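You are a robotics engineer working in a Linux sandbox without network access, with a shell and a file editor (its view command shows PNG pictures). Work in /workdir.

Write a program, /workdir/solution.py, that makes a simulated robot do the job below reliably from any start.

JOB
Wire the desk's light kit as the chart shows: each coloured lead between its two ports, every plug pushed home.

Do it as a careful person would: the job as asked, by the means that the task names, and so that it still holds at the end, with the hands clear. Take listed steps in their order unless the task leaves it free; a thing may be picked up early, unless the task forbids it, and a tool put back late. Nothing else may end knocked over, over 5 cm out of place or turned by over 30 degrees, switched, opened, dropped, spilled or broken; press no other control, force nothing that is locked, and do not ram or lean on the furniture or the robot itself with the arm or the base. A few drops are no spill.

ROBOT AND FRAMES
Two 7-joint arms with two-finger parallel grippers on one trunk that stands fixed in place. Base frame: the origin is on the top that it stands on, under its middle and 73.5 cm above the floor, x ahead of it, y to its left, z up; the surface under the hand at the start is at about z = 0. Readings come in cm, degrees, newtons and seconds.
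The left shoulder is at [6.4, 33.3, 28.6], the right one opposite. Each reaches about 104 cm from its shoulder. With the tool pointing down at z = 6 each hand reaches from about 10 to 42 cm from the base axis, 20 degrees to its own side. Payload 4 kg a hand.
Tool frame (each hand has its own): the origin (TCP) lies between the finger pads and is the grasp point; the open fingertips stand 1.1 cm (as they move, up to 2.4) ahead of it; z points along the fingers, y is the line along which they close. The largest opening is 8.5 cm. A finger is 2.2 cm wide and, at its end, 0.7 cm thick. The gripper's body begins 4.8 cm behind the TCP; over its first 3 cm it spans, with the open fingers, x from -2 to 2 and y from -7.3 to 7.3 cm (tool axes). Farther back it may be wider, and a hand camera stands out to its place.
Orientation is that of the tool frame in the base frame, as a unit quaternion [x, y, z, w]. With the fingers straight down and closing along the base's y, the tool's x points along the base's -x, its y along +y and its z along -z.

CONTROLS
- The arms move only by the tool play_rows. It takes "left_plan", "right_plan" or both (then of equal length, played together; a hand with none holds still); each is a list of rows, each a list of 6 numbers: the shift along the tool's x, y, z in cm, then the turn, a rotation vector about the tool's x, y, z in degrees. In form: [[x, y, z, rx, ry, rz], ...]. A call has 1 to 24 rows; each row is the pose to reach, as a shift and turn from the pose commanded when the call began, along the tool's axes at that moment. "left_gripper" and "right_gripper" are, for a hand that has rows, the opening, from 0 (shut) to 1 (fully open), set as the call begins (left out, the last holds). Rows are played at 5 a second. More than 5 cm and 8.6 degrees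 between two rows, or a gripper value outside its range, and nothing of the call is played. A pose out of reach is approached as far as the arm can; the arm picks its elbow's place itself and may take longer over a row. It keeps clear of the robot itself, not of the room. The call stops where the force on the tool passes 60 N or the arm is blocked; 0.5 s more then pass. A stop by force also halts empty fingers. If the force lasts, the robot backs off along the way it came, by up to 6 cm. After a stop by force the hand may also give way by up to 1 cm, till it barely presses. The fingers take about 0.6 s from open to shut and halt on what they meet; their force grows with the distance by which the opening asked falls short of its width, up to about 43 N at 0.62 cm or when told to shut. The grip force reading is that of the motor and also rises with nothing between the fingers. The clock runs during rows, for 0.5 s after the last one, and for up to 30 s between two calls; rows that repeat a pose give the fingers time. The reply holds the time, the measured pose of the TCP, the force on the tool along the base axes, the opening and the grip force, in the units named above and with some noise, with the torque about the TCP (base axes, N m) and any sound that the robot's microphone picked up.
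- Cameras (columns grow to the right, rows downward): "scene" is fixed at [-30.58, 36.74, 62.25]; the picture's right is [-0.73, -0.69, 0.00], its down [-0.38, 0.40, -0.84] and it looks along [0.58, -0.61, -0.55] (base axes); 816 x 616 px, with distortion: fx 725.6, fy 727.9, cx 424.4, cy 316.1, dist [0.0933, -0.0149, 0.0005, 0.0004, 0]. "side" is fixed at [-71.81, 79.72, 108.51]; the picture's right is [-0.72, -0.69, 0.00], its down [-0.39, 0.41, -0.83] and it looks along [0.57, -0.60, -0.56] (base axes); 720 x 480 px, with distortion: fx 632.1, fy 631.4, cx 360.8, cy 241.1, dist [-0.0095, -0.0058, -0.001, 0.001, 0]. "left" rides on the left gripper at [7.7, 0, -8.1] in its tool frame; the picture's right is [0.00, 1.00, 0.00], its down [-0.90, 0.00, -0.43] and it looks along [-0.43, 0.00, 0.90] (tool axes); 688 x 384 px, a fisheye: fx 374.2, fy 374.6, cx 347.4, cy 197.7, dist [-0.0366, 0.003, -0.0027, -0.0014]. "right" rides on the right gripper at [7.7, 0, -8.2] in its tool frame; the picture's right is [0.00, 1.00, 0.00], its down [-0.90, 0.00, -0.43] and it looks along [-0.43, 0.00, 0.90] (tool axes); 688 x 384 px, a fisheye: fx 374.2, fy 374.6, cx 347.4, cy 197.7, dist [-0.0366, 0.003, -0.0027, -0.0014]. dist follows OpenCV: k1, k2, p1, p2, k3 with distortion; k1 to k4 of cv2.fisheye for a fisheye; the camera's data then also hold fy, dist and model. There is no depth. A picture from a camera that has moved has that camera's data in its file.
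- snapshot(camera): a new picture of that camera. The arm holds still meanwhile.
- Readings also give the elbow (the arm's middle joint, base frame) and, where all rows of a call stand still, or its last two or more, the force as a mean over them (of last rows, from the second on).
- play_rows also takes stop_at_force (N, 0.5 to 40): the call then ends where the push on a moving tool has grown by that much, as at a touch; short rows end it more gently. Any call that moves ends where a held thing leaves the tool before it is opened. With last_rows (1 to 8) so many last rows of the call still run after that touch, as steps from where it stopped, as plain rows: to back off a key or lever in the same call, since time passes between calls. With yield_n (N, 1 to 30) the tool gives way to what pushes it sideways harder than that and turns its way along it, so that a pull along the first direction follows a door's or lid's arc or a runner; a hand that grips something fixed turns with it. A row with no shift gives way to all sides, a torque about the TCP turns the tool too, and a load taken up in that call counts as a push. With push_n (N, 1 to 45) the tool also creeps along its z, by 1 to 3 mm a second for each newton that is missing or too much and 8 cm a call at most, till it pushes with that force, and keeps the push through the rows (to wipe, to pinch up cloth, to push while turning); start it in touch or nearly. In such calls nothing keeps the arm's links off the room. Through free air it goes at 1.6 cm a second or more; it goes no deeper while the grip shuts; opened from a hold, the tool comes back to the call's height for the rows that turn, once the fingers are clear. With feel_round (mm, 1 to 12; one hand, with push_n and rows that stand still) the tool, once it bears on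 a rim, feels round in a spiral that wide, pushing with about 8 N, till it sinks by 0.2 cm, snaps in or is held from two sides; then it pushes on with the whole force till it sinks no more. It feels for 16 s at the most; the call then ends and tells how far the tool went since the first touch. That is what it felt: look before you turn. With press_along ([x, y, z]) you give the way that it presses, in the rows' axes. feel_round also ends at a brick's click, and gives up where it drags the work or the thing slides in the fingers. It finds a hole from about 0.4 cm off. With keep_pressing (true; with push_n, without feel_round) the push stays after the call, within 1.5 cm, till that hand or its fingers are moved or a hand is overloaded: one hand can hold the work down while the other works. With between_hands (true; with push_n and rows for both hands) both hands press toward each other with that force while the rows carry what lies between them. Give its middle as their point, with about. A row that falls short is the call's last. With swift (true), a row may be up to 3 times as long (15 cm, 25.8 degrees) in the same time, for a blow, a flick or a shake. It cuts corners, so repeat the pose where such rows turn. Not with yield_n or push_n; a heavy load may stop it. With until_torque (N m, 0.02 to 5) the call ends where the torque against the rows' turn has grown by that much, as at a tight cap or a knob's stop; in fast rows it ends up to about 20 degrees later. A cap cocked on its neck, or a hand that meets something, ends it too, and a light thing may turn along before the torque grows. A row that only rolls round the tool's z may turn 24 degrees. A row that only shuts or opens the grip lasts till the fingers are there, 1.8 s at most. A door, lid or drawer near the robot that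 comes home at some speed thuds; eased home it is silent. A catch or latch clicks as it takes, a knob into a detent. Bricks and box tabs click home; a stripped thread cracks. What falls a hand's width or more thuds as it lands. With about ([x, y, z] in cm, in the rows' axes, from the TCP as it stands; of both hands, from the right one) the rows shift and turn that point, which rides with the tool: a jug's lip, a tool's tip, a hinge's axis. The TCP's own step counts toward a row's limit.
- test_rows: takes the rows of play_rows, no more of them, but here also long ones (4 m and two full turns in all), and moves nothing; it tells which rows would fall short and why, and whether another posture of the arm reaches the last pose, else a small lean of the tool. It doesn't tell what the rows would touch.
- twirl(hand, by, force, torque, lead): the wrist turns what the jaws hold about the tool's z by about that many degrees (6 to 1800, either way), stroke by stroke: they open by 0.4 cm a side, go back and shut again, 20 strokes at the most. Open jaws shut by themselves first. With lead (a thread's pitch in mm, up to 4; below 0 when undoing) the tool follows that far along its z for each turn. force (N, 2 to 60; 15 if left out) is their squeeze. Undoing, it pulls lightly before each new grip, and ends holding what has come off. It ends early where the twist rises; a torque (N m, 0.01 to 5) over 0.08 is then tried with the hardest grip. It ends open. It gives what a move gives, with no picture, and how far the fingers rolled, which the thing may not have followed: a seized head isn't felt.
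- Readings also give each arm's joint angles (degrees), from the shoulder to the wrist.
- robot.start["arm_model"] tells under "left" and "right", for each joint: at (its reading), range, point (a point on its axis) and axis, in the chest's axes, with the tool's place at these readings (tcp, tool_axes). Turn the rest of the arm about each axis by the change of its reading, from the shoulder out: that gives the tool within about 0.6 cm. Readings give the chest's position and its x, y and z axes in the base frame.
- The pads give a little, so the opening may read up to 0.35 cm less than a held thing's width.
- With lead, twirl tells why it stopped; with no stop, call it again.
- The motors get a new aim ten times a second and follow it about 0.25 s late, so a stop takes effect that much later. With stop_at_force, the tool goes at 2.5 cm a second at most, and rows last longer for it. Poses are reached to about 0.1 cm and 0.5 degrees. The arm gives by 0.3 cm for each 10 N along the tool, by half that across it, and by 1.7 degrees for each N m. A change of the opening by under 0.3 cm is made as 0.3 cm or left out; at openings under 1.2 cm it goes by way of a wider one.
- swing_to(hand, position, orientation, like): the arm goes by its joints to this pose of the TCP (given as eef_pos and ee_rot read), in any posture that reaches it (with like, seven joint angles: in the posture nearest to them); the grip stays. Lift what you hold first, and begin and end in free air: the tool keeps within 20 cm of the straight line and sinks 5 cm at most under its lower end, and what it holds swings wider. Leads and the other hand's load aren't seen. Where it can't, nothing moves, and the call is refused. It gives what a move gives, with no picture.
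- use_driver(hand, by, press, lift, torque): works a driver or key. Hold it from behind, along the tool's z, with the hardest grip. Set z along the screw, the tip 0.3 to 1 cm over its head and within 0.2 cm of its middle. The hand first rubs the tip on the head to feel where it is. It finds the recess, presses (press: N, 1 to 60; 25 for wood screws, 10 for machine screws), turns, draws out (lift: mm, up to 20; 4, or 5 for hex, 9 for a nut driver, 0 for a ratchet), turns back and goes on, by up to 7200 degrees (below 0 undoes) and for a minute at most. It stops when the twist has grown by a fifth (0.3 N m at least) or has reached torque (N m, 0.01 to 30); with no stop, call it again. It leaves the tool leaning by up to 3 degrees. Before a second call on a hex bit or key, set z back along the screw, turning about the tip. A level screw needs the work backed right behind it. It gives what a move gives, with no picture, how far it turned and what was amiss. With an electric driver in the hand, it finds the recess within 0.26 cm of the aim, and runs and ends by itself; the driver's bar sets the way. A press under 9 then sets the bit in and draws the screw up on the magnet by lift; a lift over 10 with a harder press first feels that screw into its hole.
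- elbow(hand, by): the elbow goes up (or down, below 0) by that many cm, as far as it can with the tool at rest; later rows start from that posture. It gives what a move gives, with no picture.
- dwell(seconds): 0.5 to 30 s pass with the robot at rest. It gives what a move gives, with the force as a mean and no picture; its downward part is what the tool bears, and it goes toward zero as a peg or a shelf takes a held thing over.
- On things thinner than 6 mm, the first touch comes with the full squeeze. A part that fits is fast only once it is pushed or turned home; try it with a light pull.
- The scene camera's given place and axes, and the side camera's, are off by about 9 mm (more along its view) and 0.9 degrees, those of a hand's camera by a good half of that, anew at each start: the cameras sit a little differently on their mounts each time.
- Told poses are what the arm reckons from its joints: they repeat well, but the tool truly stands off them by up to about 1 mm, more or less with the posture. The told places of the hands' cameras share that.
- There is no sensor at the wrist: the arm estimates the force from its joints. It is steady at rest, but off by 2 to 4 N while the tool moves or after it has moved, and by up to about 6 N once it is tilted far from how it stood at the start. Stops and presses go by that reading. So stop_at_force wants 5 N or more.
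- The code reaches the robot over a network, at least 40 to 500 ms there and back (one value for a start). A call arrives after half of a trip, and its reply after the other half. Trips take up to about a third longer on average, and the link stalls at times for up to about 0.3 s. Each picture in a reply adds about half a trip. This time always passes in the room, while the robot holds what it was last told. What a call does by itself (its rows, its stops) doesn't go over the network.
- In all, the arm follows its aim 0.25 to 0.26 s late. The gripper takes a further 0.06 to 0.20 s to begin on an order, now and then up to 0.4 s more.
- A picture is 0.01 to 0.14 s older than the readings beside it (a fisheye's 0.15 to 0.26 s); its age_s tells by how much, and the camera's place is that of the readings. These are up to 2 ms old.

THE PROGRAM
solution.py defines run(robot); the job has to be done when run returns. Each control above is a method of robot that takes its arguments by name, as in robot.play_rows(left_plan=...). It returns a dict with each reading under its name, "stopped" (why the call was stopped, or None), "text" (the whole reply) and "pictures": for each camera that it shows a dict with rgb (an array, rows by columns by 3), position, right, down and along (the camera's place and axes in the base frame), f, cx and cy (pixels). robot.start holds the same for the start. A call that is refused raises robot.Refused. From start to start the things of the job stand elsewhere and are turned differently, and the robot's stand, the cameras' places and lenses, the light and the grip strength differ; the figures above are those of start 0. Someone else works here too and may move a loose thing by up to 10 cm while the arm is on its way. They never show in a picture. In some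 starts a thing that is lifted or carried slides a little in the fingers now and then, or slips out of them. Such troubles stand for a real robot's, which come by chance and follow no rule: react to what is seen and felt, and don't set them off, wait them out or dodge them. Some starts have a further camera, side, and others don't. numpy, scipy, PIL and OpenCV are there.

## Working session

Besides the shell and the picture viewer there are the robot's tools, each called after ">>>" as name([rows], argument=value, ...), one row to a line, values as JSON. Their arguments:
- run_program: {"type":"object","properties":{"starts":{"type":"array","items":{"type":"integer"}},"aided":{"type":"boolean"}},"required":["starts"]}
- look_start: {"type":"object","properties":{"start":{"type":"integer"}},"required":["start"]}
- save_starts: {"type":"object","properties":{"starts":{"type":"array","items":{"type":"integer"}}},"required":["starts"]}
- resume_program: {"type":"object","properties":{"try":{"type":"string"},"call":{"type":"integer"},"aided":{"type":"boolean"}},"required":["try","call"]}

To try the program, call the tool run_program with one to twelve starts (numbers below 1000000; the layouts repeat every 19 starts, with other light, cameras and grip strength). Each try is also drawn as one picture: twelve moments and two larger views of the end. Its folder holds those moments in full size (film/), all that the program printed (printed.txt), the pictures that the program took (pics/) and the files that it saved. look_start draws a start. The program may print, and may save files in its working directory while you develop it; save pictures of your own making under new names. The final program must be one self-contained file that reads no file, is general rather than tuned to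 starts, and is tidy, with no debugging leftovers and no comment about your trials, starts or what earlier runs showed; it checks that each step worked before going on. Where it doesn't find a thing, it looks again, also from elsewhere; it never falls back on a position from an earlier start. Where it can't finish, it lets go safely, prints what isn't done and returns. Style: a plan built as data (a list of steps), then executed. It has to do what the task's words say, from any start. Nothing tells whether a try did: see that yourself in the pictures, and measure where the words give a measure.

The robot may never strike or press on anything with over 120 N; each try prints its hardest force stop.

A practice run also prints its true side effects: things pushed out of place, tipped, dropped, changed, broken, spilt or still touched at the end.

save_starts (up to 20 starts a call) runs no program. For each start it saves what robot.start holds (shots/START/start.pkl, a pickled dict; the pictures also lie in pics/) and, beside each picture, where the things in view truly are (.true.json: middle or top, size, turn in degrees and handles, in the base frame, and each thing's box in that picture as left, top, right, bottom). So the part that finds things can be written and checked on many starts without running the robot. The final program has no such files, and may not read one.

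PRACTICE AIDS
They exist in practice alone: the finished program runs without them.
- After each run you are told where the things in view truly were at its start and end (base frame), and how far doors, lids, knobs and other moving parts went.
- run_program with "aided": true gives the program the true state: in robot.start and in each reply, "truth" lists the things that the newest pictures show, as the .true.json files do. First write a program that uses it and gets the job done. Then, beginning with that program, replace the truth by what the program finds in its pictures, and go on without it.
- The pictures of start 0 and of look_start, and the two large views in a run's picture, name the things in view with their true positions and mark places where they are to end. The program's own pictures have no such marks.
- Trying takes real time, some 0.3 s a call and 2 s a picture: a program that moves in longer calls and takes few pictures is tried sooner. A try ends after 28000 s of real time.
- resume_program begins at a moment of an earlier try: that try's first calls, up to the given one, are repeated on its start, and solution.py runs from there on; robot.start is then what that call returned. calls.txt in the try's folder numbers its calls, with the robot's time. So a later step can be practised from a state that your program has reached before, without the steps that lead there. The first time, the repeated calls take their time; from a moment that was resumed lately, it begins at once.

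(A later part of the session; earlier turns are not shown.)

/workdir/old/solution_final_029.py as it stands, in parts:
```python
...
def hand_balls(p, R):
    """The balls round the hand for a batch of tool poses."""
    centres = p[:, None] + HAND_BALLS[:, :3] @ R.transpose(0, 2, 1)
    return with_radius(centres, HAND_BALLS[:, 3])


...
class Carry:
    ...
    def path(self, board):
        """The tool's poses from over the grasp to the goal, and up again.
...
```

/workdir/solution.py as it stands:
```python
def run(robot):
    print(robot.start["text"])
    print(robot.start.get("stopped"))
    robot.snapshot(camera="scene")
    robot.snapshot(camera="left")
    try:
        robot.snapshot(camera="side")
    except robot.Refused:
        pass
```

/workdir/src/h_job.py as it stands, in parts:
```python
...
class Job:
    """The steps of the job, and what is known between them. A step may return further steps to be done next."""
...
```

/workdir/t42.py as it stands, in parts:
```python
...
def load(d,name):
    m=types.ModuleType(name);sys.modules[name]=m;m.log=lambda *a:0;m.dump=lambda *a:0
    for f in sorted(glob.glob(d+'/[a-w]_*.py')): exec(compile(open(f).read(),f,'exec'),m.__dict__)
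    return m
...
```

```bash
cd /workdir; cp old/solution_final_029.py solution.py; sed -n 1395,1632p solution.py
```

```text
        for yaw, lean, back, end in PORT_VIEWS:
            R, places = tool_down(yaw * hand.outward, lean), board.world([(-back, y, 20) for y in range(-27, 40, 3)])
            rays = np.array([board.port(name) for name in PORTS]) - places[:, None]
            across, down, ahead = np.moveaxis(rays @ R @ CAMERA_AXES, 2, 0)
            in_picture = (abs(across) < 1.1 * ahead) & (abs(down) < 0.48 * ahead)
            shown = (in_picture & (np.linalg.norm(rays, axis=2) < 32)).sum(1)
            poses = [camera_at(place, R) for place in places]
            postures, strains = hand.chain.postures([[pose] for pose in poses], hand.obstacles, hand.joints)
            k = np.argmax(shown - 0.08 * strains + 0.15 * end * hand.outward * places[:, 1])
            if strains[k] < 100 and shown[k] and hand.travel(*poses[k], postures[k]):
                self.port_views.append((hand.look(), self.hands.index(hand)))

    def calibrate(self):
        """Works out where the ports are, and how each hand's camera sits on its mount."""
        require(self.port_views, "the ports were not seen")
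        for hand, fit in zip(self.hands, adjust(*zip(*self.port_views), self.hand.board)):
            if fit:
                hand.mount, hand.board = fit
                self.calibrated.append(hand)
        require(self.calibrated, "the pictures of the ports do not agree")

    def plugged(self, views):
        """The plugs that are seen in their ports, and whether each is home.

        One that was not heard to click has to be seen fully in. One that clicked once must not stand out farther than
        the others, which is the finer measure; if it was pushed in anew and clicked again, it need only look seated.
        """
        found = {}
        for colour, port in CONNECTIONS:
            plug, short = standing_out(views, self.hand.board, colour, port)
            if plug.quality > (0.45 if self.clicks[port] else 0.75) and short < 1:
                found[plug] = short
            else:
                self.clicks[port] = 0
        limits = 0.1, min(0.25, np.median([0, *found.values()]) + 0.13), 0.25
        return [replace(plug, home=short < limits[min(self.clicks[plug.port], 2)]) for plug, short in found.items()]

    def survey(self):
        """Looks down on the desk till all the leads are made out, or there is no further place to look from."""
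        if self.hand not in self.calibrated:
            self.use(self.calibrated[0])
        hand, board = self.hand, self.hand.board
        views = self.views = []
        for stations in ([(-1, 15, 36), (-1, -13, 36)], [(-6, 28, 32), (-6, 1, 32), (-6, -26, 32)]):
            places = board.world(stations)
            places[:, 1] = np.clip(places[:, 1], hand.base[1] - 58, hand.base[1] + 58)
            for place in places[::1 if hand.aim[0][1] > places[:, 1].mean() else -1]:
                if hand.travel(*camera_at(place, tool_down(180, -5))):
                    if hand.width < 8:
                        hand.grip(8.5)
                    views.append(hand.look())
            require(views, "the arm did not get over the desk")
            seated = self.plugged(views)
            self.leads = {colour: find_lead(views, board, colour, [plug for plug in seated if plug.colour == colour])
                          for colour in WIRING}
            if all(lead.plugs and all(x.home or x.quality > 0.7 for x in lead.plugs) for lead in self.leads.values()):
                break
        found = {colour: lead for colour, lead in self.leads.items() if lead.plugs}
        self.under = {colour: {other for other in found if other != colour and lies_under(views, lead, found[other])}
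                      for colour, lead in found.items()}

    def decide(self):
        """Lists the steps of the next carry; none once the job is done."""
        if not self.missing() or sum(self.tries.values()) >= MOST_CARRIES:
            return []
        planner = Planner(self.calibrated, self.hand, self.leads, self.under, self.tries, self.barred)
        ways = planner.choose()
        if not ways:
            self.tries["look"] += 1
            self.vain_looks += 1
            other = self.calibrated[self.calibrated.index(self.hand) - 1]
            return [(self.use, other), (self.survey,), (self.decide,)] if self.vain_looks < 4 else []
        first, self.vain_looks = ways[0], 0
        kind = "plug" if first.port else "unplug" if first.plug.home else "shift"
        self.tries[planner.port_for(first.plug), kind] += 1
        return [(self.use, first.hand), (self.approach, [way for way in ways if way.hand is first.hand][:4]),
                (self.take_aim,), (self.pinch,), (self.bring,), (self.push_home if first.port else self.set_down,),
                (self.let_go,), (self.survey,), (self.decide,)]

    def approach(self, ways):
        """Goes over the plug, for the first of these ways that the arm can follow to its end."""
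        for self.carry in ways:
            hover, *rest = self.carry.path(self.hand.board)
            self.hand.grip(self.carry.opening)
            if self.hand.travel(*hover, self.carry.posture) and self.hand.can_follow(*rest):
                return
            self.barred.append(self.carry)
        raise Setback("the arm can't follow the way")

    def take_aim(self):
        """Checks from close by that the lead still lies there, and corrects the grasp."""
        hand, carry = self.hand, self.carry
        view, old = hand.look(), carry.plug
        if carry.cord_point is None:
            plug = fit_plug([view], hand.board, old, [0.4, 0.4, 0, 0, 0, 8])
            moved = np.linalg.norm(plug.centre - old.centre)
            require(plug.quality > 0.65 and moved < 0.9, "the plug is not where it was")
            if not old.port and may_be_propped(old, self.leads):
                plug = tilted([*self.views, view], hand.board, plug)
            carry.plug, carry.grasp = plug, carried(carry.grasp, (old.centre, old.axes), (plug.centre, plug.axes))
        else:
            p, R = carry.grasp
            offset = cord_offset(view, hand.board, old.colour, carry.cord_point, R[:, 1])
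            require(offset is not None, "the cord is not where it was")
            carry.grasp = p + offset * R[:, 1], R

    def pinch(self):
        """Lowers the fingers round the plug or cord and shuts them."""
        hand, carry = self.hand, self.carry
        p, R = carry.grasp
        hand.move((p - 6 * R[:, 2], R))
        arrived = hand.move((p, R), step=0.4, stop_at_force=7)
        require(np.linalg.norm(hand.pose[0] - p) < (0.4 if arrived else 0.25), "the fingers came down on something")
        hand.grip(0)
        self.held = Plug(carry.plug.colour, (carry.plug.centre - hand.pose[0]) @ R * [1, 0, 1], R.T @ carry.plug.axes)
        require(self.has_hold(), "the fingers did not close on what they were meant to")

    def has_hold(self):
        """Whether the opening is that of the plug or cord that should be in the fingers."""
        if self.carry.cord_point is not None:
            return 0.12 < self.hand.width < 0.8
        return abs(self.hand.width - 2 * half_body(self.held.colour)[1]) < 0.22

    def bring(self):
        """Lifts what is held and takes it over its goal, giving up if the cord is caught on something."""
        arrived = self.hand.move(*self.carry.path(self.hand.board)[2:-2], step=0.5, stop_at_force=12)
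        require(self.has_hold(), "it slipped out of the fingers")
        if not arrived:
            self.barred.append(self.carry)
            raise Setback("the lead is caught, or the arm can't go on")

    def set_down(self):
        """Lays the lead on the desk; the next survey shows how it came to lie."""
        self.hand.move(self.carry.goal, step=0.4, stop_at_force=7)
        self.hand.grip(max(self.carry.opening, self.carry.release))
        self.held = None

    def line_up(self, pitch):
        """Looks how the plug sits in the fingers. Gives the tool pose at which it is home, its nose up by pitch."""
        hand, (p, R) = self.hand, self.hand.pose
        if np.linalg.norm(hand.aim[0] - p) > 0.12:
            hand.aim = hand.pose
        believed = replace(self.held, centre=p + R @ self.held.centre, axes=R @ self.held.axes)
        views = [hand.look()]
        plug = fit_plug(views, hand.board, believed, [0.3, 0, 0.15, 0, 0, 0])
        # Unless the plug has plainly slid up or down, the grasp tells its height better than one picture does.
        if abs(plug.centre[2] - believed.centre[2]) < 0.2:
            plug = fit_plug(views, hand.board, believed, [0.3, 0, 0, 0, 0, 0])
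        require(plug.quality > 0.4, "the plug is not seen in the fingers")
        home = seated_plug(hand.board, plug.colour, self.carry.port)
        return carried((p, R), (plug.centre, plug.axes), (home.centre, home.axes @ turn(0, pitch, self.carry.roll)))

    def push_home(self):
        """Sets the plug to the port, feels for the hole if it bears on the rim, and pushes till it clicks."""
        hand, inward = self.hand, self.hand.board.axes[:, 0]
        lookout = hand.aim
        for pitch in (0, 7, -7):
            goal, R = self.line_up(pitch)

            def short():
                return (goal - hand.pose[0]) @ inward

            hand.clicked = False
            require(hand.move((goal - 1.6 * inward, R), step=0.5, stop_at_force=12), "the way to the port is barred")
            hand.move((goal + 1.2 * inward, R), step=0.25, stop_at_force=12)
            if 0.75 < short() < 1.5 and not hand.clicked and self.has_hold():
                hand.play([hand.aim] * 5, push_n=25, feel_round=4, press_along=(inward @ R).tolist())
            # The arm gives, so the push grows with the distance by which it is sent past the port. A stop by force
            # draws the hand back a little, so there is one firm push even if the plug has clicked already.
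            seat = hand.pose[0] + short() * inward
            for past in (1.3, 1.9, 2.5):
                if short() < 0.85 and self.has_hold() and -hand.force @ inward < 34:
                    hand.move((seat + past * inward, R), step=0.15, stop_at_force=36)
                if hand.clicked:
                    break
            hand.move((seat - short() * inward, R), settle=0)
            require(self.has_hold(), "it slipped out of the fingers")
            self.clicks[self.carry.port] += hand.clicked
            # Without a click, a plug is let go only if it seems to be fully in and holds against a light pull.
            deep, drawn_out = short() < 0.1, (seat - (short() + 2.5) * inward, R)
            if hand.clicked or (deep and not hand.move(drawn_out, step=0.15, stop_at_force=8)):
                self.held = None
                return
            require(not deep, "the plug slid in the fingers instead of going in")
            require(hand.move(drawn_out, lookout, step=0.4, stop_at_force=30), "the plug is stuck")
        raise Setback("the plug did not go in")

    def put_back(self):
        """After a setback, lays what the fingers still hold where it came from."""
        hand = self.hand
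        if self.held is not None and hand.width > 0.12:
            (p, R), (back, facing) = hand.aim, self.carry.grasp
            if self.carry.plug.port:
                back = back - hand.board.axes[:, 0] * 5 - UP * (PORT_HEIGHT - half_body(self.held.colour)[2])
            if np.linalg.norm(p - back) > 0.5:
                high = max(p[2], back[2] + 2)
                p = p - hand.board.axes[:, 0] * np.clip(hand.board.local(p)[0] + 4, 0, 2) * bool(self.carry.port)
                hand.move((p, R), (np.r_[back[:2], high], facing), (back, facing), step=0.5, stop_at_force=12)
        self.held = None

    def let_go(self):
        """Opens the fingers, no more than there is room for, and takes them up out of the leads."""
        hand = self.hand
        if hand.width < 1.9:
            hand.grip(max(hand.width + 1.0, self.carry.opening if self.carry else 0))
        p, R = hand.aim
        if p[2] < 10:
            hand.move((p - 5 * R[:, 2], R), step=1.5, settle=0)
        hand.move((np.r_[hand.aim[0][:2], max(hand.aim[0][2], 12)], hand.aim[1]), settle=0)
        if not hand.glide(hand.raised(hand.aim[0], 16)):
            hand.swing(hand.raised(hand.aim[0], 22), hand.aim[1], hand.joints)


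def run(robot):
    job = Job(robot)
    opening = [(job.use, job.left), (job.seek_board,), (job.view_ports,), (job.use, job.right), (job.view_ports,),
               (job.calibrate,), (job.use, job.left), (job.survey,), (job.decide,)]
    letting_go = [(job.put_back,), (job.let_go,)]
    recovery = letting_go + [(job.survey,), (job.decide,)]
    plan, setbacks = list(opening), 0
    while plan:
        step, *arguments = plan.pop(0)
        try:
            plan = (step(*arguments) or []) + plan
        except (Setback, robot.Refused) as setback:
            print(f"{step.__name__}: {setback}")
            setbacks += 1
            if not job.calibrated:
                plan = list(opening) if setbacks < 3 else []
            elif setbacks < MOST_SETBACKS:
                plan = list(recovery)
            else:
                plan = list(letting_go) if setbacks == MOST_SETBACKS else []
    job.hand.travel(*job.hand.rest, job.hand.rest_joints)
    for colour, port in job.missing():
        print(f"Not done: the {colour} plug is not home in {port}.")
    if not job.missing():
        print("All four leads are wired as the chart shows, with every plug home.")
```

```bash
cd /workdir; cat src/g_plan.py
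```

```text
# ---------------------------------------------------------------- choosing what to do next

WIRING = {"black": ("PAD", "POWER USB"), "red": ("POWER 12 V", "DIMMER IN"),
          "yellow": ("DIMMER A", "SPOT"), "blue": ("DIMMER B", "STRIP")}
CONNECTIONS = [(colour, port) for colour, ports in WIRING.items() for port in ports]
FEET = np.array([[0, 0, 0], [6, 33, 0], [6, -33, 0]])  # where the robot's mast and arms stand on the desk
CARRY_HEIGHT = 6.3
LEANS = (0, 4, -4, 7, -7, 10, -10, 14, -14, 17, -17, 20, -20)  # of the hand towards the tip of a plug that it takes


@dataclass
class Carry:
    """One thing picked up and set down: a plug taken to a port or, without a port, a lead laid elsewhere."""
    plug: Plug
    grasp: tuple
    opening: float
    goal: tuple
    cost: float
    hand: Hand
    lift: float
    port: str = None
    roll: float = 0.0
    long_way: bool = False
    cord_point: np.ndarray = None
    posture: np.ndarray = None
    release: float = 0.0

    def resembles(self, other):
        return self.hand is other.hand and all(np.allclose(a[0], b[0], atol=1.5) and np.allclose(a[1], b[1], atol=0.1)
                                               for a, b in ((self.grasp, other.grasp), (self.goal, other.goal)))

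    def path(self, board):
        """The tool's poses from over the grasp to the goal, and up again.

        Before its port, a plug is held up where the camera sees only mat behind it.
        """
        (p, R), (goal, facing), inward = self.grasp, self.goal, board.axes[:, 0]
        sight = facing @ np.subtract([0, 0, 1.8], CAMERA_PLACE)
        back = inward * (np.clip(CARRY_HEIGHT * sight @ inward / -sight[2] + 0.6, 3.6, 9) if self.port else 0)
        free = p - inward * (1.5 if self.plug.port else 0)
        lifted = free + UP * self.lift
        over = (goal - back + UP * (CARRY_HEIGHT - PORT_HEIGHT if self.port else self.lift), facing)
        half_turn = Rot.from_rotvec(Rot.from_matrix(R.T @ facing).as_rotvec() / 2).as_matrix()
        halfway = (lifted + over[0]) / 2, turn(180 * self.long_way) @ R @ half_turn
        return [(p - HOVER * R[:, 2], R), (p, R), (free, R), (lifted, R), halfway, over, (goal, facing),
                (goal - 5 * facing[:, 2], facing)]


def batch(poses):
    """Poses as an array of places and an array of axes."""
    return map(np.array, zip(*poses))


def carried(pose, source, target):
    """The pose that a tool takes when it moves the frame source onto the frame target."""
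    change = target[1] @ source[1].T
    return target[0] + change @ (pose[0] - source[0]), change @ pose[1]


def plug_balls(plug):
    wide = plug.colour == "black"
    return with_radius(plug.world(np.outer([-1.9, -0.7, 0, 0.7, 1.9], [1, 0, 0])),
                       [0.4, *[0.88 if wide else 0.75] * 3, 0.6 if wide else 0.35])


def furniture(board):
    """Balls along the edges that fingers coming from above could meet: the board, its neighbours, the robot's feet."""
    edges = [[(6, -27.3, 1.4), (-0.3, -27.3, 1.4), (-0.4, -24, 1.6), (-0.5, 32, 1.8)],
             [(4, -25.4, 4), (0, -25.4, 4), (0, 30.5, 4)], [(4, -25.4, 5.9), (0, -25.4, 5.9), (0, 30.5, 5.9)],
             [(1.2, -25, 7), (1.2, 30.5, 7)], [(4, -25, 7), (4, 30.5, 7)],
             [(4, 34, 3.4), (-6.5, 34, 3.4), (-6.5, 42, 3.4)], [(-20, 44, 4), (4, 44, 4)],
             [(-19, -38, 2), (4, -38, 2)], [(-17, -38, 7.5), (4, -38, 7.5)]]
    points = [board.world(resample(np.array(edge, float), 0.6)) for edge in edges]
    circle = np.array([[np.cos(a), np.sin(a), 0] for a in np.linspace(0, 2 * np.pi, 48)])
    points += [circle * 5 + [x, y, z] for x, y, _ in FEET for z in (1, 5, 9)]
    return with_radius(np.vstack(points), 0.3)


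def on_mat(board, points):
    """Which points lie on the free part of the desk."""
    x, y, _ = np.moveaxis(board.local(points), -1, 0)
    feet = np.linalg.norm(points[..., None, :2] - FEET[:, :2], axis=-1).min(-1)
    return (x < -1.2) & (y > -31) & (y < 33) & (feet > 6.5) & (points[..., 0] > 4)


def clearance(p, R, opening, balls, over_plug=False):
    """For a batch of grasps, the room between the balls and the fingers with the space that they close on."""
    near = balls[np.linalg.norm(balls[:, None, :2] - p[None, :, :2], axis=2).min(1) < 13]
    q = (near[None, :, :3] - p[:, None]) @ R
    q[..., 1] = abs(q[..., 1])
    boxes = finger_boxes(opening)
    boxes[0, 0, 1] = 0
    room = np.full(q.shape[:2], 3.0)
    for low, high in boxes:
        room = np.minimum(room, np.linalg.norm(np.maximum(0, np.maximum(low - q, q - high)), axis=2) - near[:, 3])
    if over_plug:
        covering = (near[:, 2] > 1.5) & (near[:, 3] != 0.3) & (abs(q[..., 0]) < 3.0) & (q[..., 1] < 0.9)
        room[covering] = np.minimum(room[covering], 0)
    return room.min(1, initial=3.0)


def grasp_pose(point, yaw, lean, roll, opening, bite=0.6, floor=0.1):
    """Tool pose for a pinch at a point: bite deep in the fingers, or as deep as the floor under their tips allows."""
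    R, tip = tool_down(yaw, lean, roll), fingertip(opening)
    droop = 1.1 * abs(R[2, 0]) + (opening / 2 + 0.7) * abs(R[2, 1])
    bite = min(bite, (point[2] - floor - droop) / -R[2, 2])
    return point - (tip - bite) * R[:, 2], R


@cache
def plug_holds(colour, opening):
    """Tool poses that take a lying plug for plugging it in, in the plug's own frame, and how unhandy each is."""
    height = half_body(colour)[2]
    choices = [(facing, lean, back + max(0.0, 0.042 * lean - 0.1)) for facing in (-1, 1) for lean in LEANS
               for back in (0.3, 0.75) if back < 0.5 or lean < 10]
    p, R = batch(grasp_pose(np.array([-back, 0, height]), 180 * (facing < 0), -facing * lean, 0, opening)
                 for facing, lean, back in choices)
    costs = [(lean / 14) ** 2 * 0.7 + back - 0.3 + 0.5 * (facing > 0) for facing, lean, back in choices]
    return p - UP * height, R, costs


def headings_along(line):
    """The directions of a line's strides seen from above, in radians, without jumps."""
    x, y = np.diff(line[:, :2], axis=0).T
    return np.unwrap(np.arctan2(y, x))


def bending(headings):
    """The tightest bend in a cord, in radians a centimetre, from the headings along its lead."""
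    return abs(headings[..., 3:-1] - headings[..., 1:-3]).max(-1) / 2


def dragged(line, anchored, index, shift, twist):
    """How a lead comes to lie for a batch of moves, each taking its line at an index, shifting and turning it there.

    The lead is a springy chain whose ends, the plugs, have most of the friction; an anchored first plug stays put.
    Gives the points of the line, the headings between them, and its tightest bend on the way.
    """
    count, lengths = len(line), np.linalg.norm(np.diff(line[:, :2], axis=0), axis=1)
    start = np.r_[line[0, :2], headings_along(line)]
    bends, follows = np.diff(np.eye(count + 1)[2:], axis=0), np.tri(count, count - 1, -1)
    spring = 1000 * bends.T @ bends
    friction = np.r_[20, np.ones(count - 2), 20] * np.where(line[:, 2] > 0.9, 0.1, 1)
    friction[:2] += 1e4 * anchored
    held = abs(np.arange(count) - np.clip(index, 0.5, count - 1.5)[:, None]) < 1.1
    flat = line[:, 0] + 1j * line[:, 1]
    state, points, tightest = np.tile(start, (len(index), 1)), np.tile(flat, (len(index), 1)), 0.0
    for part in [*np.linspace(0, 1, 9)[1:], 0]:
        pinned = held & (part > 0)
        goal = (flat - flat[index, None]) * np.exp(1j * np.radians(twist * part))[:, None]
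        goal = np.where(pinned, goal + (flat[index] + part * shift)[:, None], points)
        for _ in range(3):
            links = lengths * np.exp(1j * state[:, 2:])
            slopes = np.concatenate([np.broadcast_to([1, 1j], (*points.shape, 2)), 1j * links[:, None] * follows], 2)
            weights = np.where(pinned, 1e4, friction / (abs(goal - points) + 0.3))
            weighted = slopes.conj().transpose(0, 2, 1) * weights[:, None]
            pull = (weighted @ (goal - points)[..., None]).real - spring @ (state - 0.8 * start)[..., None]
            state = state + np.linalg.solve((weighted @ slopes).real + spring, pull)[..., 0]
            points = state[:, :2] @ [[1], [1j]] + lengths * np.exp(1j * state[:, 2:]) @ follows.T
        tightest = np.maximum(tightest, bending(state[:, 2:]))
    return np.stack([points.real, points.imag, points.real * 0 + line[:, 2]], 2), state[:, 2:], tightest


def crowding(room):
    """The cost of a grasp that leaves the fingers this much room; 100 and more rules it out."""
    return np.where(room < 0.08, 100, 0) + 6 * np.maximum(0, 0.6 - room) ** 2 + 0.2 * np.maximum(0, 1.5 - room)


def loop_of(board, ports):
    """Where a lead will run once it is plugged into both ports."""
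    a, b = (PORTS[name][0] for name in ports)
    radius = abs(a - b) / 2
    leg = SEATED + TIP + max(0.0, CORD_LENGTH + 0.5 - np.pi * radius) / 2 + 0.5
    bow = [(-leg - radius * np.sin(t), (a + b) / 2 + (a - b) / 2 * np.cos(t), 3.3) for t in np.linspace(0, np.pi, 12)]
    return board.world(resample(np.array([(0, a, 3.7), *bow, (0, b, 3.7)]), 0.5))


def depth_in(points, loop):
    """How far points lie inside a loop, seen from above; below 0 outside it."""
    outline = loop[:, :2].astype(np.float32)
    return np.array([cv2.pointPolygonTest(outline, (float(x), float(y)), True) for x, y, _ in points])


def risk_under(points, loop, margin):
    """How surely things at these points are covered by a loop: 1 up to the margin outside it, 0 well beyond that."""
    return np.clip(1 + (depth_in(points, loop) + margin) / 2, 0, 1)


def crosses(line, other):
    """Whether two lines of points meet, seen from above."""
    a, b = (resample(np.array(points)[:, :2], 0.4) for points in (line, other))
    return np.linalg.norm(a[:, None] - b, axis=2).min() < 0.3


def side_by_side(colour, other):
    """Whether the chart has these two leads beside each other, so that they have no reason to cross."""
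    a, b = (sorted(PORTS[port][0] for port in WIRING[name]) for name in (colour, other))
    return a[1] < b[0] or b[1] < a[0]


class Planner:
    """Chooses the next carry from the leads as they lie."""

    def __init__(self, hands, hand, leads, under, tries, barred):
        self.hands, self.hand, self.board = hands, hand, hand.board
        self.leads, self.under, self.tries, self.barred = leads, under, tries, barred
        self.fixed = furniture(self.board)
        self.loops = {colour: loop_of(self.board, ports) for colour, ports in WIRING.items()}
        self.loose = [plug for lead in leads.values() for plug in lead.plugs if not plug.home]
        self.chance = np.random.default_rng(sum(tries.values()))
        self.arrivals = cache(self.arrivals)

    def partner(self, plug):
        return next(other for other in self.leads[plug.colour].plugs if other is not plug)

    def cord_from(self, plug):
        lead = self.leads[plug.colour]
        return lead.cord if lead.plugs[0] is plug else np.vstack([plug.world([-TIP, 0, 0]), lead.cord[-2::-1]])

    def line_to(self, plug):
        """The whole lead as points, from its other plug's middle to this one's."""
        partner = self.partner(plug)
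        return np.vstack([partner.centre, partner.world([-TIP, 0, 0]), self.cord_from(plug)[-2::-1], plug.centre])

    def route(self, plug, port):
        """The way over the desk that the plug takes to the port."""
        return [plug.centre, *self.board.world([(-x, PORTS[port][0], PORT_HEIGHT) for x in (7, SEATED)])]

    def hooks(self, colour, way):
        """Whether carrying this lead along the way would take it back over one that it lies under, and link the two."""
        return any(crosses(way, self.line_to(self.leads[other].plugs[0]))
                   for other in self.under[colour] if side_by_side(colour, other))

    def sweep(self, plug, headings):
        """How far the plug has to turn for a lead with these headings to end as a plain bow, with no curl."""
        first, last = np.degrees(headings[..., 0]), np.degrees(headings[..., -1])
        bow = -180 if self.port_for(plug) == WIRING[plug.colour][0] else 180
        return 360 * np.round((first + bow) / 360) + self.board.yaw - last

    def port_for(self, plug):
        """Which of its lead's two ports the plug goes to: the one left free, else the one on its own side."""
        left, right = WIRING[plug.colour]
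        other = self.partner(plug)
        if plug.port or other.port:
            return plug.port or (left if other.port == right else right)
        return left if self.board.local(plug.centre)[1] > self.board.local(other.centre)[1] else right

    def others(self, colour):
        """Balls for everything but the lead of this colour."""
        leads = [lead for lead in self.leads.values() if lead.colour != colour and lead.plugs]
        return np.vstack([self.fixed] + [plug_balls(plug) for lead in leads for plug in lead.plugs]
                         + [with_radius(resample(lead.cord, 0.4), 0.24) for lead in leads])

    def arrivals(self, colour, port, opening):
        """The holds with which an arm reaches the port: the hold's number, the arm, its roll and pose, the cost."""
        p, R, costs = plug_holds(colour, opening)
        found = []
        for hand in self.hands:
            home = seated_plug(hand.board, colour, port)
            for roll in (0,) if colour == "black" else (0, 10, -10, 18, -18):
                axes = home.axes @ turn(roll=roll)
                goal, facing = home.centre + p @ axes.T, axes @ R
                reached = np.minimum(hand.ease(goal, facing), hand.ease(goal + [-3.6, 0, 2.6], facing)) > 0
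                extra = 0.06 * abs(roll) + 0.5 * (hand is not self.hand)
                found += [(k, hand, roll, (goal[k], facing[k]), costs[k] + extra) for k in np.flatnonzero(reached)]
        return found

    def insertions(self, plug, port, balls, plays=(0.3, 0.45, 0.7), margin=0.0):
        """Ways to take the plug to the port that have room and seem in reach, the best first."""
        found = []
        for play in plays:
            opening = 2 * (half_body(plug.colour)[1] + play)
            p, R, _ = plug_holds(plug.colour, opening)
            p, R = plug.world(p), plug.axes @ R
            room = crowding(clearance(p, R, opening, balls, True) - margin) + 5 * (0.7 - play) ** 2
            eases = {hand: hand.ease_from_above(p, R) - margin for hand in self.hands}
            found += [Carry(plug, (p[k], R[k]), opening, goal, cost + room[k] + 0.15 * max(0, 3 - eases[hand][k]) ** 2,
                            hand, CARRY_HEIGHT - plug.centre[2], port, roll)
                      for k, hand, roll, goal, cost in self.arrivals(plug.colour, port, opening)
                      if room[k] < 50 and eases[hand][k] > 0]
        return sorted(found, key=lambda carry: carry.cost)

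    def with_postures(self, carries):
        """Those of the carries for which their arm has a posture, the best first."""
        found = []
        for hand in self.hands:
            mine, kinds = [], set()
            for carry in carries:
                kind = tuple(np.round(np.r_[carry.grasp[1][:, :2].ravel() * 20, carry.goal[1][:, :2].ravel() * 20,
                                            carry.goal[0] / 3]))
                wanted = carry.hand is hand and kind not in kinds and len(mine) < 28
                if wanted and not any(map(carry.resembles, self.barred)):
                    mine.append(carry)
                    kinds.add(kind)
            if mine:
                postures, strains = hand.chain.postures([x.path(hand.board) for x in mine], hand.obstacles, hand.joints)
                found += [replace(carry, posture=q, cost=carry.cost + 0.1 * strain)
                          for carry, q, strain in zip(mine, postures, strains) if strain < 100]
        return sorted(found, key=lambda carry: carry.cost)

    def own_balls(self, plug, beyond):
        """The plug's partner, and its cord from some centimetres on."""
        return np.vstack([plug_balls(self.partner(plug)), with_radius(self.cord_from(plug)[beyond:], 0.24)])

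    def covering(self, plug):
        """What the lead will span once this plug is home: its whole loop, or one leg of it."""
        if self.partner(plug).port:
            return self.loops[plug.colour]
        y = PORTS[self.port_for(plug)][0]
        return self.board.world([(0, y - 0.4, 3), (-9, y - 0.4, 3), (-9, y + 0.4, 3), (0, y + 0.4, 3)])

    def trapped(self, plug, area):
        """For the other plugs on the desk, how surely each would come to lie under the area."""
        return [(risk_under([other.centre], area, 1.8)[0], other)
                for other in self.loose if other is not plug and not other.port]

    def ways_after(self, plug, balls, nearer=0.0, wider=0.0):
        """Ways for the partner of this plug from where it is likely to lie, or near there, once this one is home."""
        y = PORTS[self.port_for(plug)][0]
        offset = self.board.local(self.partner(plug).centre)[1] - y
        side, pulled = np.sign(offset), np.clip((abs(offset) - 6) / 14, 0, 1)
        place = self.board.world([-10.5 - (3 - nearer) * pulled, y + side * (10 + 6.5 * pulled + wider), 0])
        yaw = self.board.yaw + side * (57 + (35 - 5 * nearer) * pulled)
        port = next(name for name in WIRING[plug.colour] if name != self.port_for(plug))
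        return self.insertions(lying_plug(plug.colour, place, yaw), port, balls, (0.45,))

    def stranding(self, plug):
        """How likely it is that plugging this one in first drags its partner to where no arm can take it."""
        return np.mean([not self.ways_after(plug, self.fixed, *off) for off in ((0, 0), (4, 0), (0, 2), (4, 2))])

    def harm(self, plug):
        """How much trouble it makes for the rest of the job to plug this one in now.

        In turn: covering loose plugs now or later, covering cords, being pulled from under other leads, cutting them
        off from their ports, and leaving its own other plug hard to take.
        """
        colour, loop, area = plug.colour, self.loops[plug.colour], self.covering(plug)
        waiting = {other.colour for other in self.loose} - {colour}
        harm = 8 * sum(risk for risk, _ in self.trapped(plug, area))
        harm += 2 * sum(risk for risk, other in self.trapped(plug, loop) if other.colour != colour)
        harm += 1.5 * sum(depth_in(self.leads[other].cord, loop).max() > 0 for other in waiting)
        harm += 4 * len(self.under[colour] & waiting)
        harm += 6 * sum(crosses(self.route(other, self.port_for(other)), area) and crosses(self.line_to(other), area)
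                        for other in self.loose if side_by_side(colour, other.colour))
        if not self.partner(plug).port:
            ways = self.ways_after(plug, self.others(colour))
            harm += 2 + (min(0.5 * ways[0].cost, 2.5) if ways else 3)
            harm += 14 * max(0.0, self.stranding(plug) - self.stranding(self.partner(plug)))
        return harm

    def plugging(self, plug, port):
        """The ways to plug this one in from where it lies; none if it should rather be laid elsewhere first."""
        tried, shifted = self.tries[port, "plug"], self.tries[port, "shift"]
        hooking = shifted < 3 and self.hooks(plug.colour, self.route(plug, port))
        if plug.quality <= 0.7 or tried > 2 + 2 * shifted or hooking:
            return []
        sweep = self.sweep(plug, headings_along(self.line_to(plug)))
        long_way = not plug.port and 180 < abs(sweep) < 250 and shifted < 3
        balls = np.vstack([self.others(plug.colour), self.own_balls(plug, 4)])
        return [replace(carry, long_way=long_way) for carry in self.insertions(plug, port, balls)]

    def choose(self):
        """The carries that would serve best now, the best first."""
        direct, ranked = {plug: self.plugging(plug, self.port_for(plug)) for plug in self.loose}, []
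        for plug, ways in direct.items():
            port = self.port_for(plug)
            harm = self.harm(plug) + 1.5 * self.tries[port, "plug"] + 1.5 * self.tries[port, "shift"] * (not ways)
            # A lead that can't be taken at either end has to be moved sooner or later, so that counts for less.
            detour = 6 if ways or direct.get(self.partner(plug)) else 3
            ranked.append((harm + (ways[0].cost if ways else detour), harm, detour, plug))
            log('  rank', plug.colour, port, plug.centre, round(plug.yaw), round(plug.quality, 2), 'harm', round(harm, 1), 'way', round(ways[0].cost, 1) if ways else None)
        lowest, best = np.inf, []
        for estimate, harm, detour, plug in sorted(ranked, key=lambda entry: entry[0]):
            if estimate < lowest:
                cost, ways = self.work_out(plug, self.with_postures(direct[plug]), detour)
                if harm + cost < lowest:
                    lowest, best = harm + cost, ways
        return best if best and best[0].cost < 20 else self.unplugging() or best

    def unplugging(self):
        """A last resort: ways to take out a plug whose cord covers a loose one, and to lay it on the desk."""
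        def distance(plug):
            leg = self.line_to(plug)[-8:, :2]
            return min(np.linalg.norm(leg - other.centre[:2], axis=1).min() for other in self.loose)

        homes = [plug for lead in self.leads.values() for plug in lead.plugs
                 if plug.home and self.loose and distance(plug) < 4 and not self.tries[plug.port, "unplug"]]
        return next(filter(None, map(self.shifts, sorted(homes, key=distance))), [])

    def work_out(self, plug, ways, detour):
        """The cost and the carries of taking on this plug next, which may mean moving it, or one in its way, first."""
        if not ways:
            ways = self.shifts(plug)
            return detour + max(0, ways[0].cost - 9) if ways else np.inf, ways
        area, patience = self.covering(plug), 2 + 3 * self.tries[self.port_for(plug), "unplug"]
        for risk, other in self.trapped(plug, area):
            if risk > 0.7 and self.tries[self.port_for(other), "shift"] < patience:
                freeing = self.shifts(other, area if other.colour == plug.colour else self.loops[plug.colour])
                return (ways[0].cost, freeing) if freeing and freeing[0].cost < 15 else (ways[0].cost + 8, ways)
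        return ways[0].cost, ways

    def handholds(self, plug, line, balls):
        """Places on the lead's line where fingers have room and reach: cost, index on the line, pose, opening, arm."""
        found, bodies, lead = [], {0: self.partner(plug), len(line) - 1: plug}, self.leads[plug.colour]
        plain = lead.plain[::-1 if lead.plugs[0] is plug else 1]
        places = [i for i, body in bodies.items() if body.quality > 0.7 and not body.port] \
            + [i for i in range(2, len(line) - 2) if plain[i - 1] > 0.6]
        for i in [len(line) - 1] if plug.port else places:
            yaw = bodies[i].yaw if i in bodies else bearing_of(line[i + 1] - line[i - 1])
            choices = list(product((180, 0), (0, 10, -10, 20, -20), (0, 12, -12) if i in bodies else (0,)))
            opening, *depth = (2 * half_body(plug.colour)[1] + 0.8,) if i in bodies else (1.7, 1.5, 0.0)
            p, R = batch(grasp_pose(line[i], yaw + flip, lean, roll, opening, *depth) for flip, lean, roll in choices)
            costs = crowding(clearance(p, R, opening, balls) - 0.1)
            costs += 0.8 * (i not in bodies) + 0.08 * (len(line) - i) + 3 * (line[i, 2] > 1)
            costs += [(lean / 14) ** 2 + 0.15 * abs(roll) + 100 * (abs(lean) + abs(roll) > 30)
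                      + 0.4 * (np.cos(np.radians(yaw + flip)) > 0.5) for flip, lean, roll in choices]
            for hand in self.hands:
                ease = hand.ease_from_above(p, R)
                extra = 0.15 * np.maximum(0, 3 - ease) ** 2 + 0.5 * (hand is not self.hand)
                found += [(costs[k] + extra[k], i, (p[k], R[k]), opening, hand)
                          for k in np.flatnonzero((costs < 50) & (ease > 0))]
        return found

    def tugs(self, plug, line, balls):
        """Moves of the lead that an arm can make, picked by chance: the carry, its index, its shift and twist."""
        holds, found = self.handholds(plug, line, balls), []
        leads = self.others(plug.colour)[len(self.fixed):]
        overhead = np.linalg.norm(line[:, None, :2] - leads[leads[:, 2] > 2, :2], axis=2).min(initial=9) < 1.5
        odds = np.exp(-np.array([hold[0] for hold in holds]) / 2)
        rise = 0.15 - bool(plug.port) * (PORT_HEIGHT - half_body(plug.colour)[2])
        for k in self.chance.choice(len(holds), 2500, p=odds / odds.sum()) if holds else ():
            cost, i, grasp, opening, hand = holds[k]
            shift = self.chance.uniform(2, 14) * np.exp(2j * np.pi * self.chance.random())
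            twist = self.chance.normal(0, 22)
            place = line[i] + [shift.real, shift.imag, rise]
            taut = self.partner(plug).home and np.linalg.norm(place - line[1]) > 0.92 * (i - 1)
            if len(found) < 500 and not taut and on_mat(self.board, place):
                goal = carried(grasp, (line[i], np.eye(3)), (place, turn(twist)))
                if hand.ease_from_above(goal[0][None], goal[1][None]) > 0.5:
                    body = {0: self.partner(plug), len(line) - 1: plug}.get(i)
                    carry = Carry(body or plug, grasp, opening, goal, cost + 0.12 * abs(shift) + 0.01 * abs(twist),
                                  hand, 0.8 if overhead or plug.port else 2.5, cord_point=None if body else line[i])
                    found.append((carry, i, shift, twist))
        return found

    def prospect(self, plug, port, balls):
        """How badly a plug would lie for plugging in, allowing for its coming to lie a little off."""
        ways = self.insertions(plug, port, balls, (0.45,))
        if ways:
            safe = self.insertions(plug, port, balls, (0.45,), margin=1.0)
            return 0.4 * min(ways[0].cost, 7) + (0.3 * min(safe[0].cost, 7) if safe else 3)
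        p, R = batch([grasp_pose(plug.centre, plug.yaw + 180, 0, 0, 2.8)])
        return 9 + 2 * max(0, 1.5 - clearance(p, R, 2.8, balls, True)[0]) \
            + 0.4 * max(0, 3 - max(hand.ease(p, R)[0] for hand in self.hands))

    def drawbacks(self, plug, line, lines, headings, tightest, avoid):
        """What is wrong with each of the ways in which the lead could come to lie, apart from its plug's place.

        In turn: lying across other leads, hardly having moved, curls, kinks, a long turn to the port, leaving the mat,
        the other plug coming close to the board, and either plug lying where a lead is going to run.
        """
        partner, others = self.partner(plug), self.others(plug.colour)[len(self.fixed)::2]
        crossings = np.linalg.norm(lines[:, :, None, :2] - others[:, :2], axis=3).min(2, initial=9) < 0.9
        costs = 0.25 * np.minimum(crossings.sum(1), 8)
        costs += 3 * np.maximum(0, 2.5 - np.linalg.norm(lines[:, -1] - plug.centre, axis=1))
        costs += 30 * np.maximum(0, ((headings[:, 5:] - headings[:, :-5]) ** 2).sum(1) / 25 - 0.45)
        costs += 35 * np.maximum(0, tightest - max(0.43, bending(headings_along(line)) + 0.05))
        costs += 0.04 * np.maximum(0, abs(self.sweep(plug, headings)) - 130)
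        costs += 6 * (~on_mat(self.board, lines) & on_mat(self.board, line)).sum(1)
        closest = max(-5, self.board.local(partner.centre)[0] + 0.2)
        costs += 1.5 * np.maximum(0, self.board.local(lines[:, 0])[:, 0] - closest)
        areas = [(0.4, self.loops[other]) for other in {x.colour for x in self.loose} - {plug.colour}]
        areas += [] if avoid is None else [(4.6, avoid)]
        for (weight, area), end in product(areas, (-1,) if partner.home else (-1, 0)):
            costs += weight * risk_under(lines[:, end], area, 2.5)
        return costs

    def shifts(self, plug, avoid=None):
        """Ways to lay the plug where it can be picked up, by pulling at its lead, the best first."""
        colour, port, partner, line = plug.colour, self.port_for(plug), self.partner(plug), self.line_to(plug)
        balls = np.vstack([self.others(colour)] + [plug_balls(partner)] * bool(partner.port))
        tugs = self.tugs(plug, line, balls)
        if not tugs:
            return []
        carries, *moves = zip(*tugs)
        lines, headings, tightest = dragged(line, partner.home, *map(np.array, moves))
        costs = self.drawbacks(plug, line, lines, headings, tightest, avoid) + [carry.cost for carry in carries]
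        prospects, found = {}, []
        for k in np.argsort(costs)[:300]:
            laid = lying_plug(colour, lines[k, -1], np.degrees(headings[k, -1]))
            spot = (*np.round(laid.centre[:2]), round(laid.yaw / 15))
            if spot not in prospects:
                prospects[spot] = self.prospect(laid, port, balls) + 8 * self.hooks(colour, self.route(laid, port))
            found.append(replace(carries[k], cost=costs[k] + prospects[spot]))
        found = [self.with_room(carry, balls) for carry in sorted(found, key=lambda x: x.cost)[:80]]
        return self.with_postures(sorted((carry for carry in found if carry.cost < 100), key=lambda x: x.cost))

    def with_room(self, carry, balls):
        """The shift with a cost for what the fingers would run into, and the widest opening that they can let go by."""
        p, R = batch(spread(carry.path(self.board)[3:-1], 1.5, 20))
        cost = 100 * (clearance(p, R, carry.opening, self.fixed).min() < 0.1) + 8 * self.hooks(carry.plug.colour, p) \
            + 7 * max(0, 0.4 - clearance(p, R, carry.opening, balls).min())
        wide = [opening for opening in (2.6, 3.4, 4.2) if clearance(p[-1:], R[-1:], opening, balls)[0] > 0.3]
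        return replace(carry, cost=carry.cost + cost, release=max(wide, default=0.0))
```

```bash
cd /workdir; ls runs/031_start455/pics | tail -12
```

```text
205_scene.json
205_scene.png
206_left.json
206_left.png
207_side.json
207_side.png
```

```bash
cd /workdir; cat > solution.py <<'E'
def run(robot):
    print(robot.start["text"])
E
```

```text
(no output)
```

>>> resume_program(try="029_start455", call=165)

```text
start 455: the program ran to its end; ended at 372 s after 0 calls; force stops 0; side effects: none; picture: runs/032_start455/film.png
truly, at the start (base frame, cm): black lead middle [26.5, -3.4, 0.3]; black plug middle [28.5, 8.9, 0.6], turned -14.0 degrees; black plug middle [30.1, -15.4, 0.6], turned -159.0 degrees; red lead middle [15.7, -3.6, 0.3]; red plug middle [21.4, 7.5, 0.7], turned -32.0 degrees; red plug middle [15.3, -16.1, 0.7], turned -177.0 degrees; yellow lead middle [17.3, -32.0, 0.3]; yellow plug middle [22.2, -20.5, 0.7], turned -28.0 degrees; yellow plug middle [17.8, -44.5, 0.7], turned -173.0 degrees; blue lead middle [24.6, -35.1, 0.3]; blue plug middle [28.5, -23.2, 0.7], turned -23.0 degrees; blue plug middle [26.1, -47.5, 0.7], turned -169.0 degrees; amber bulb middle [41.5, -61.3, 4.7], turned -90.0 degrees; white bulb middle [33.5, -61.3, 4.7], turned -90.0 degrees; amber bulb middle [25.5, -61.3, 4.7], turned -90.0 degrees; bulb holder middle [29.5, -61.3, 1.3], turned -90.0 degrees
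truly, at the end (base frame, cm): black lead middle [26.5, -3.4, 0.3]; black plug middle [28.5, 8.9, 0.6], turned -14.0 degrees; black plug middle [30.1, -15.4, 0.6], turned -159.0 degrees; red lead middle [15.7, -3.6, 0.3]; red plug middle [21.4, 7.5, 0.7], turned -32.0 degrees; red plug middle [15.3, -16.1, 0.7], turned -177.0 degrees; yellow lead middle [20.8, -17.2, 2.4]; yellow plug middle [31.0, -21.0, 3.7], turned -90.0 degrees; yellow plug middle [10.5, -20.9, 0.9], turned 125.0 degrees; blue lead middle [24.3, -31.9, 3.0]; blue plug middle [31.0, -25.5, 3.7], turned -90.0 degrees; blue plug middle [31.0, -38.1, 3.7], turned -90.0 degrees; amber bulb middle [25.5, -61.3, 4.7], turned -90.0 degrees; white bulb middle [33.5, -61.3, 4.7], turned -90.0 degrees; white bulb middle [17.5, -61.3, 4.7], turned -90.0 degrees; amber bulb middle [41.5, -61.3, 4.7], turned -90.0 degrees
every row is in reach
```

View /workdir/runs/031_start455/pics/205_scene.png

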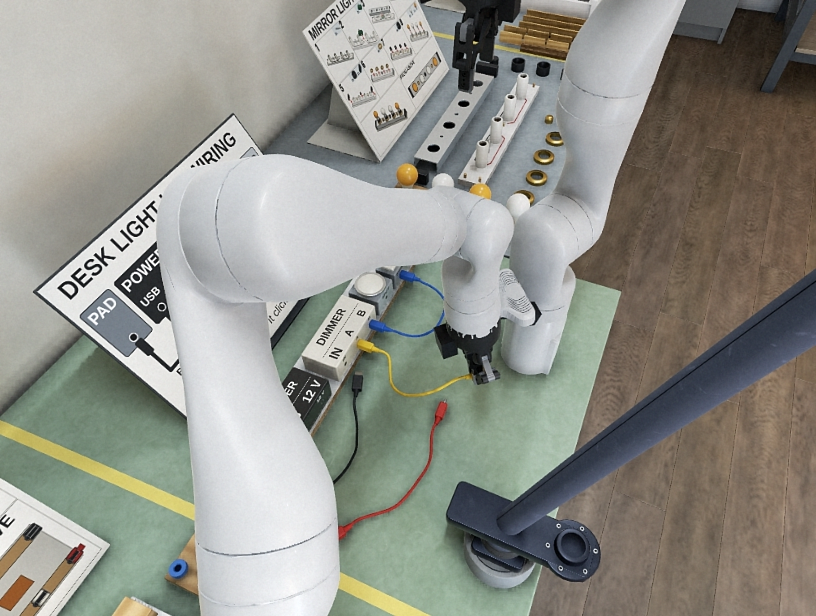

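```bash
cd /workdir; cp old/solution_final_029.py solution.py; ls shots | head -30; sed -n 1,75p src/h_job.py; cat > /tmp/e.py <<'E'
import pickle, glob, numpy as np, sys
sys.path.insert(0,'/workdir')
import solution as S
from scipy.spatial.transform import Rotation as Rot
class Rb: pass
for f in sorted(glob.glob('/workdir/shots/*/start.pkl')):
    n=int(f.split('/')[-2])
    if n%19==18:
        r=Rb(); r.start=pickle.load(open(f,'rb'))
        j=S.Job(r)
        h=j.left
        p=np.array([[11.45,-21.02,8.5]]);R=Rot.from_quat([-0.355,0.933,-0.022,-0.053]).as_matrix()[None]
        other=[x for x in j.hands if x is not h][0]
        obst=np.vstack([S.MAST_BALLS, other.rest_balls])
        hb=S.hand_balls(p,R)
        d=np.linalg.norm(hb[0][:,None,:3]-obst[None,:,:3],axis=2)-hb[0][:,None,3]-obst[None,:,3]
        print(n, other.base, d.min(1).round(1), obst[d.min(0).argmin()].round(1))
E
python /tmp/e.py
```

```text
0
1
10
11
12
13
14
15
16
17
18
2
3
4
5
6
7
8
9


# ---------------------------------------------------------------- the steps

# Views of the ports: the camera's yaw and lean, how far it is before them, and the end of the row that it favours.
PORT_VIEWS = [(90, 0, 10, 0), (50, 8, 13, 0), (0, 12, 15, 1), (0, 12, 15, -1), (-50, 8, 13, 0), (-90, 0, 10, 0)]
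MOST_CARRIES, MOST_SETBACKS = 45, 30


class Setback(Exception):
    """A step did not come off."""


def require(condition, trouble):
    if not condition:
        raise Setback(trouble)


def camera_at(p, R):
    """The tool pose that puts the hand's camera at p."""
    return p - R @ CAMERA_PLACE, R


class Job:
    """The steps of the job, and what is known between them. A step may return further steps to be done next."""

    def __init__(self, robot):
        self.left, self.right = self.hands = [Hand(robot, side) for side in ("left", "right")]
        for hand, other in (self.hands, self.hands[::-1]):
            hand.obstacles = np.vstack([MAST_BALLS, other.rest_balls])
        self.hand, self.port_views, self.calibrated, self.barred = self.right, [], [], []
        self.views, self.leads, self.under, self.tries, self.clicks = [], {}, {}, Counter(), Counter()
        self.carry, self.held, self.vain_looks = None, None, 0

    def missing(self):
        """The ports whose plugs were not seen to be home at the last look."""
        home = {plug.port for lead in self.leads.values() for plug in lead.plugs if plug.home}
        return [(colour, port) for colour, port in CONNECTIONS if port not in home]

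    def park(self):
        require(self.hand.travel(*self.hand.rest, self.hand.rest_joints), "the arm did not get to its resting place")

    def use(self, hand):
        """Hands the desk over to this arm."""
        if hand is not self.hand:
            self.park()
            self.hand = hand

    def seek_board(self):
        """Looks for the row of ports, from one place after another."""
        for x, y in [(17, -16), (14, 2), (20, -30), (11, -14), (24, -12)]:
            if self.hand.travel(*camera_at([x, y, 20], tool_down(0, 12))) and (board := find_board(self.hand.look())):
                self.left.board = self.right.board = board
                return
        raise Setback("the kit's board was not found")

    def view_ports(self):
        """Takes pictures of the empty ports from several sides, where this arm gets a good view with ease."""
        hand, board = self.hand, self.hand.board
        hand.grip(2)
        for yaw, lean, back, end in PORT_VIEWS:
            R, places = tool_down(yaw * hand.outward, lean), board.world([(-back, y, 20) for y in range(-27, 40, 3)])
            rays = np.array([board.port(name) for name in PORTS]) - places[:, None]
            across, down, ahead = np.moveaxis(rays @ R @ CAMERA_AXES, 2, 0)
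            in_picture = (abs(across) < 1.1 * ahead) & (abs(down) < 0.48 * ahead)
            shown = (in_picture & (np.linalg.norm(rays, axis=2) < 32)).sum(1)
            poses = [camera_at(place, R) for place in places]
            postures, strains = hand.chain.postures([[pose] for pose in poses], hand.obstacles, hand.joints)
            k = np.argmax(shown - 0.08 * strains + 0.15 * end * hand.outward * places[:, 1])
            if strains[k] < 100 and shown[k] and hand.travel(*poses[k], postures[k]):
                self.port_views.append((hand.look(), self.hands.index(hand)))

    def calibrate(self):
        """Works out where the ports are, and how each hand's camera sits on its mount."""
        require(self.port_views, "the ports were not seen")
18 [  6.   -33.01   0.  ] [ 5.3  7.8  4.6  4.6 -0.5 12.5  2.  -0.6  4.6  5.5  6.1] [  6.  -33.6  28.6   7.2]
```

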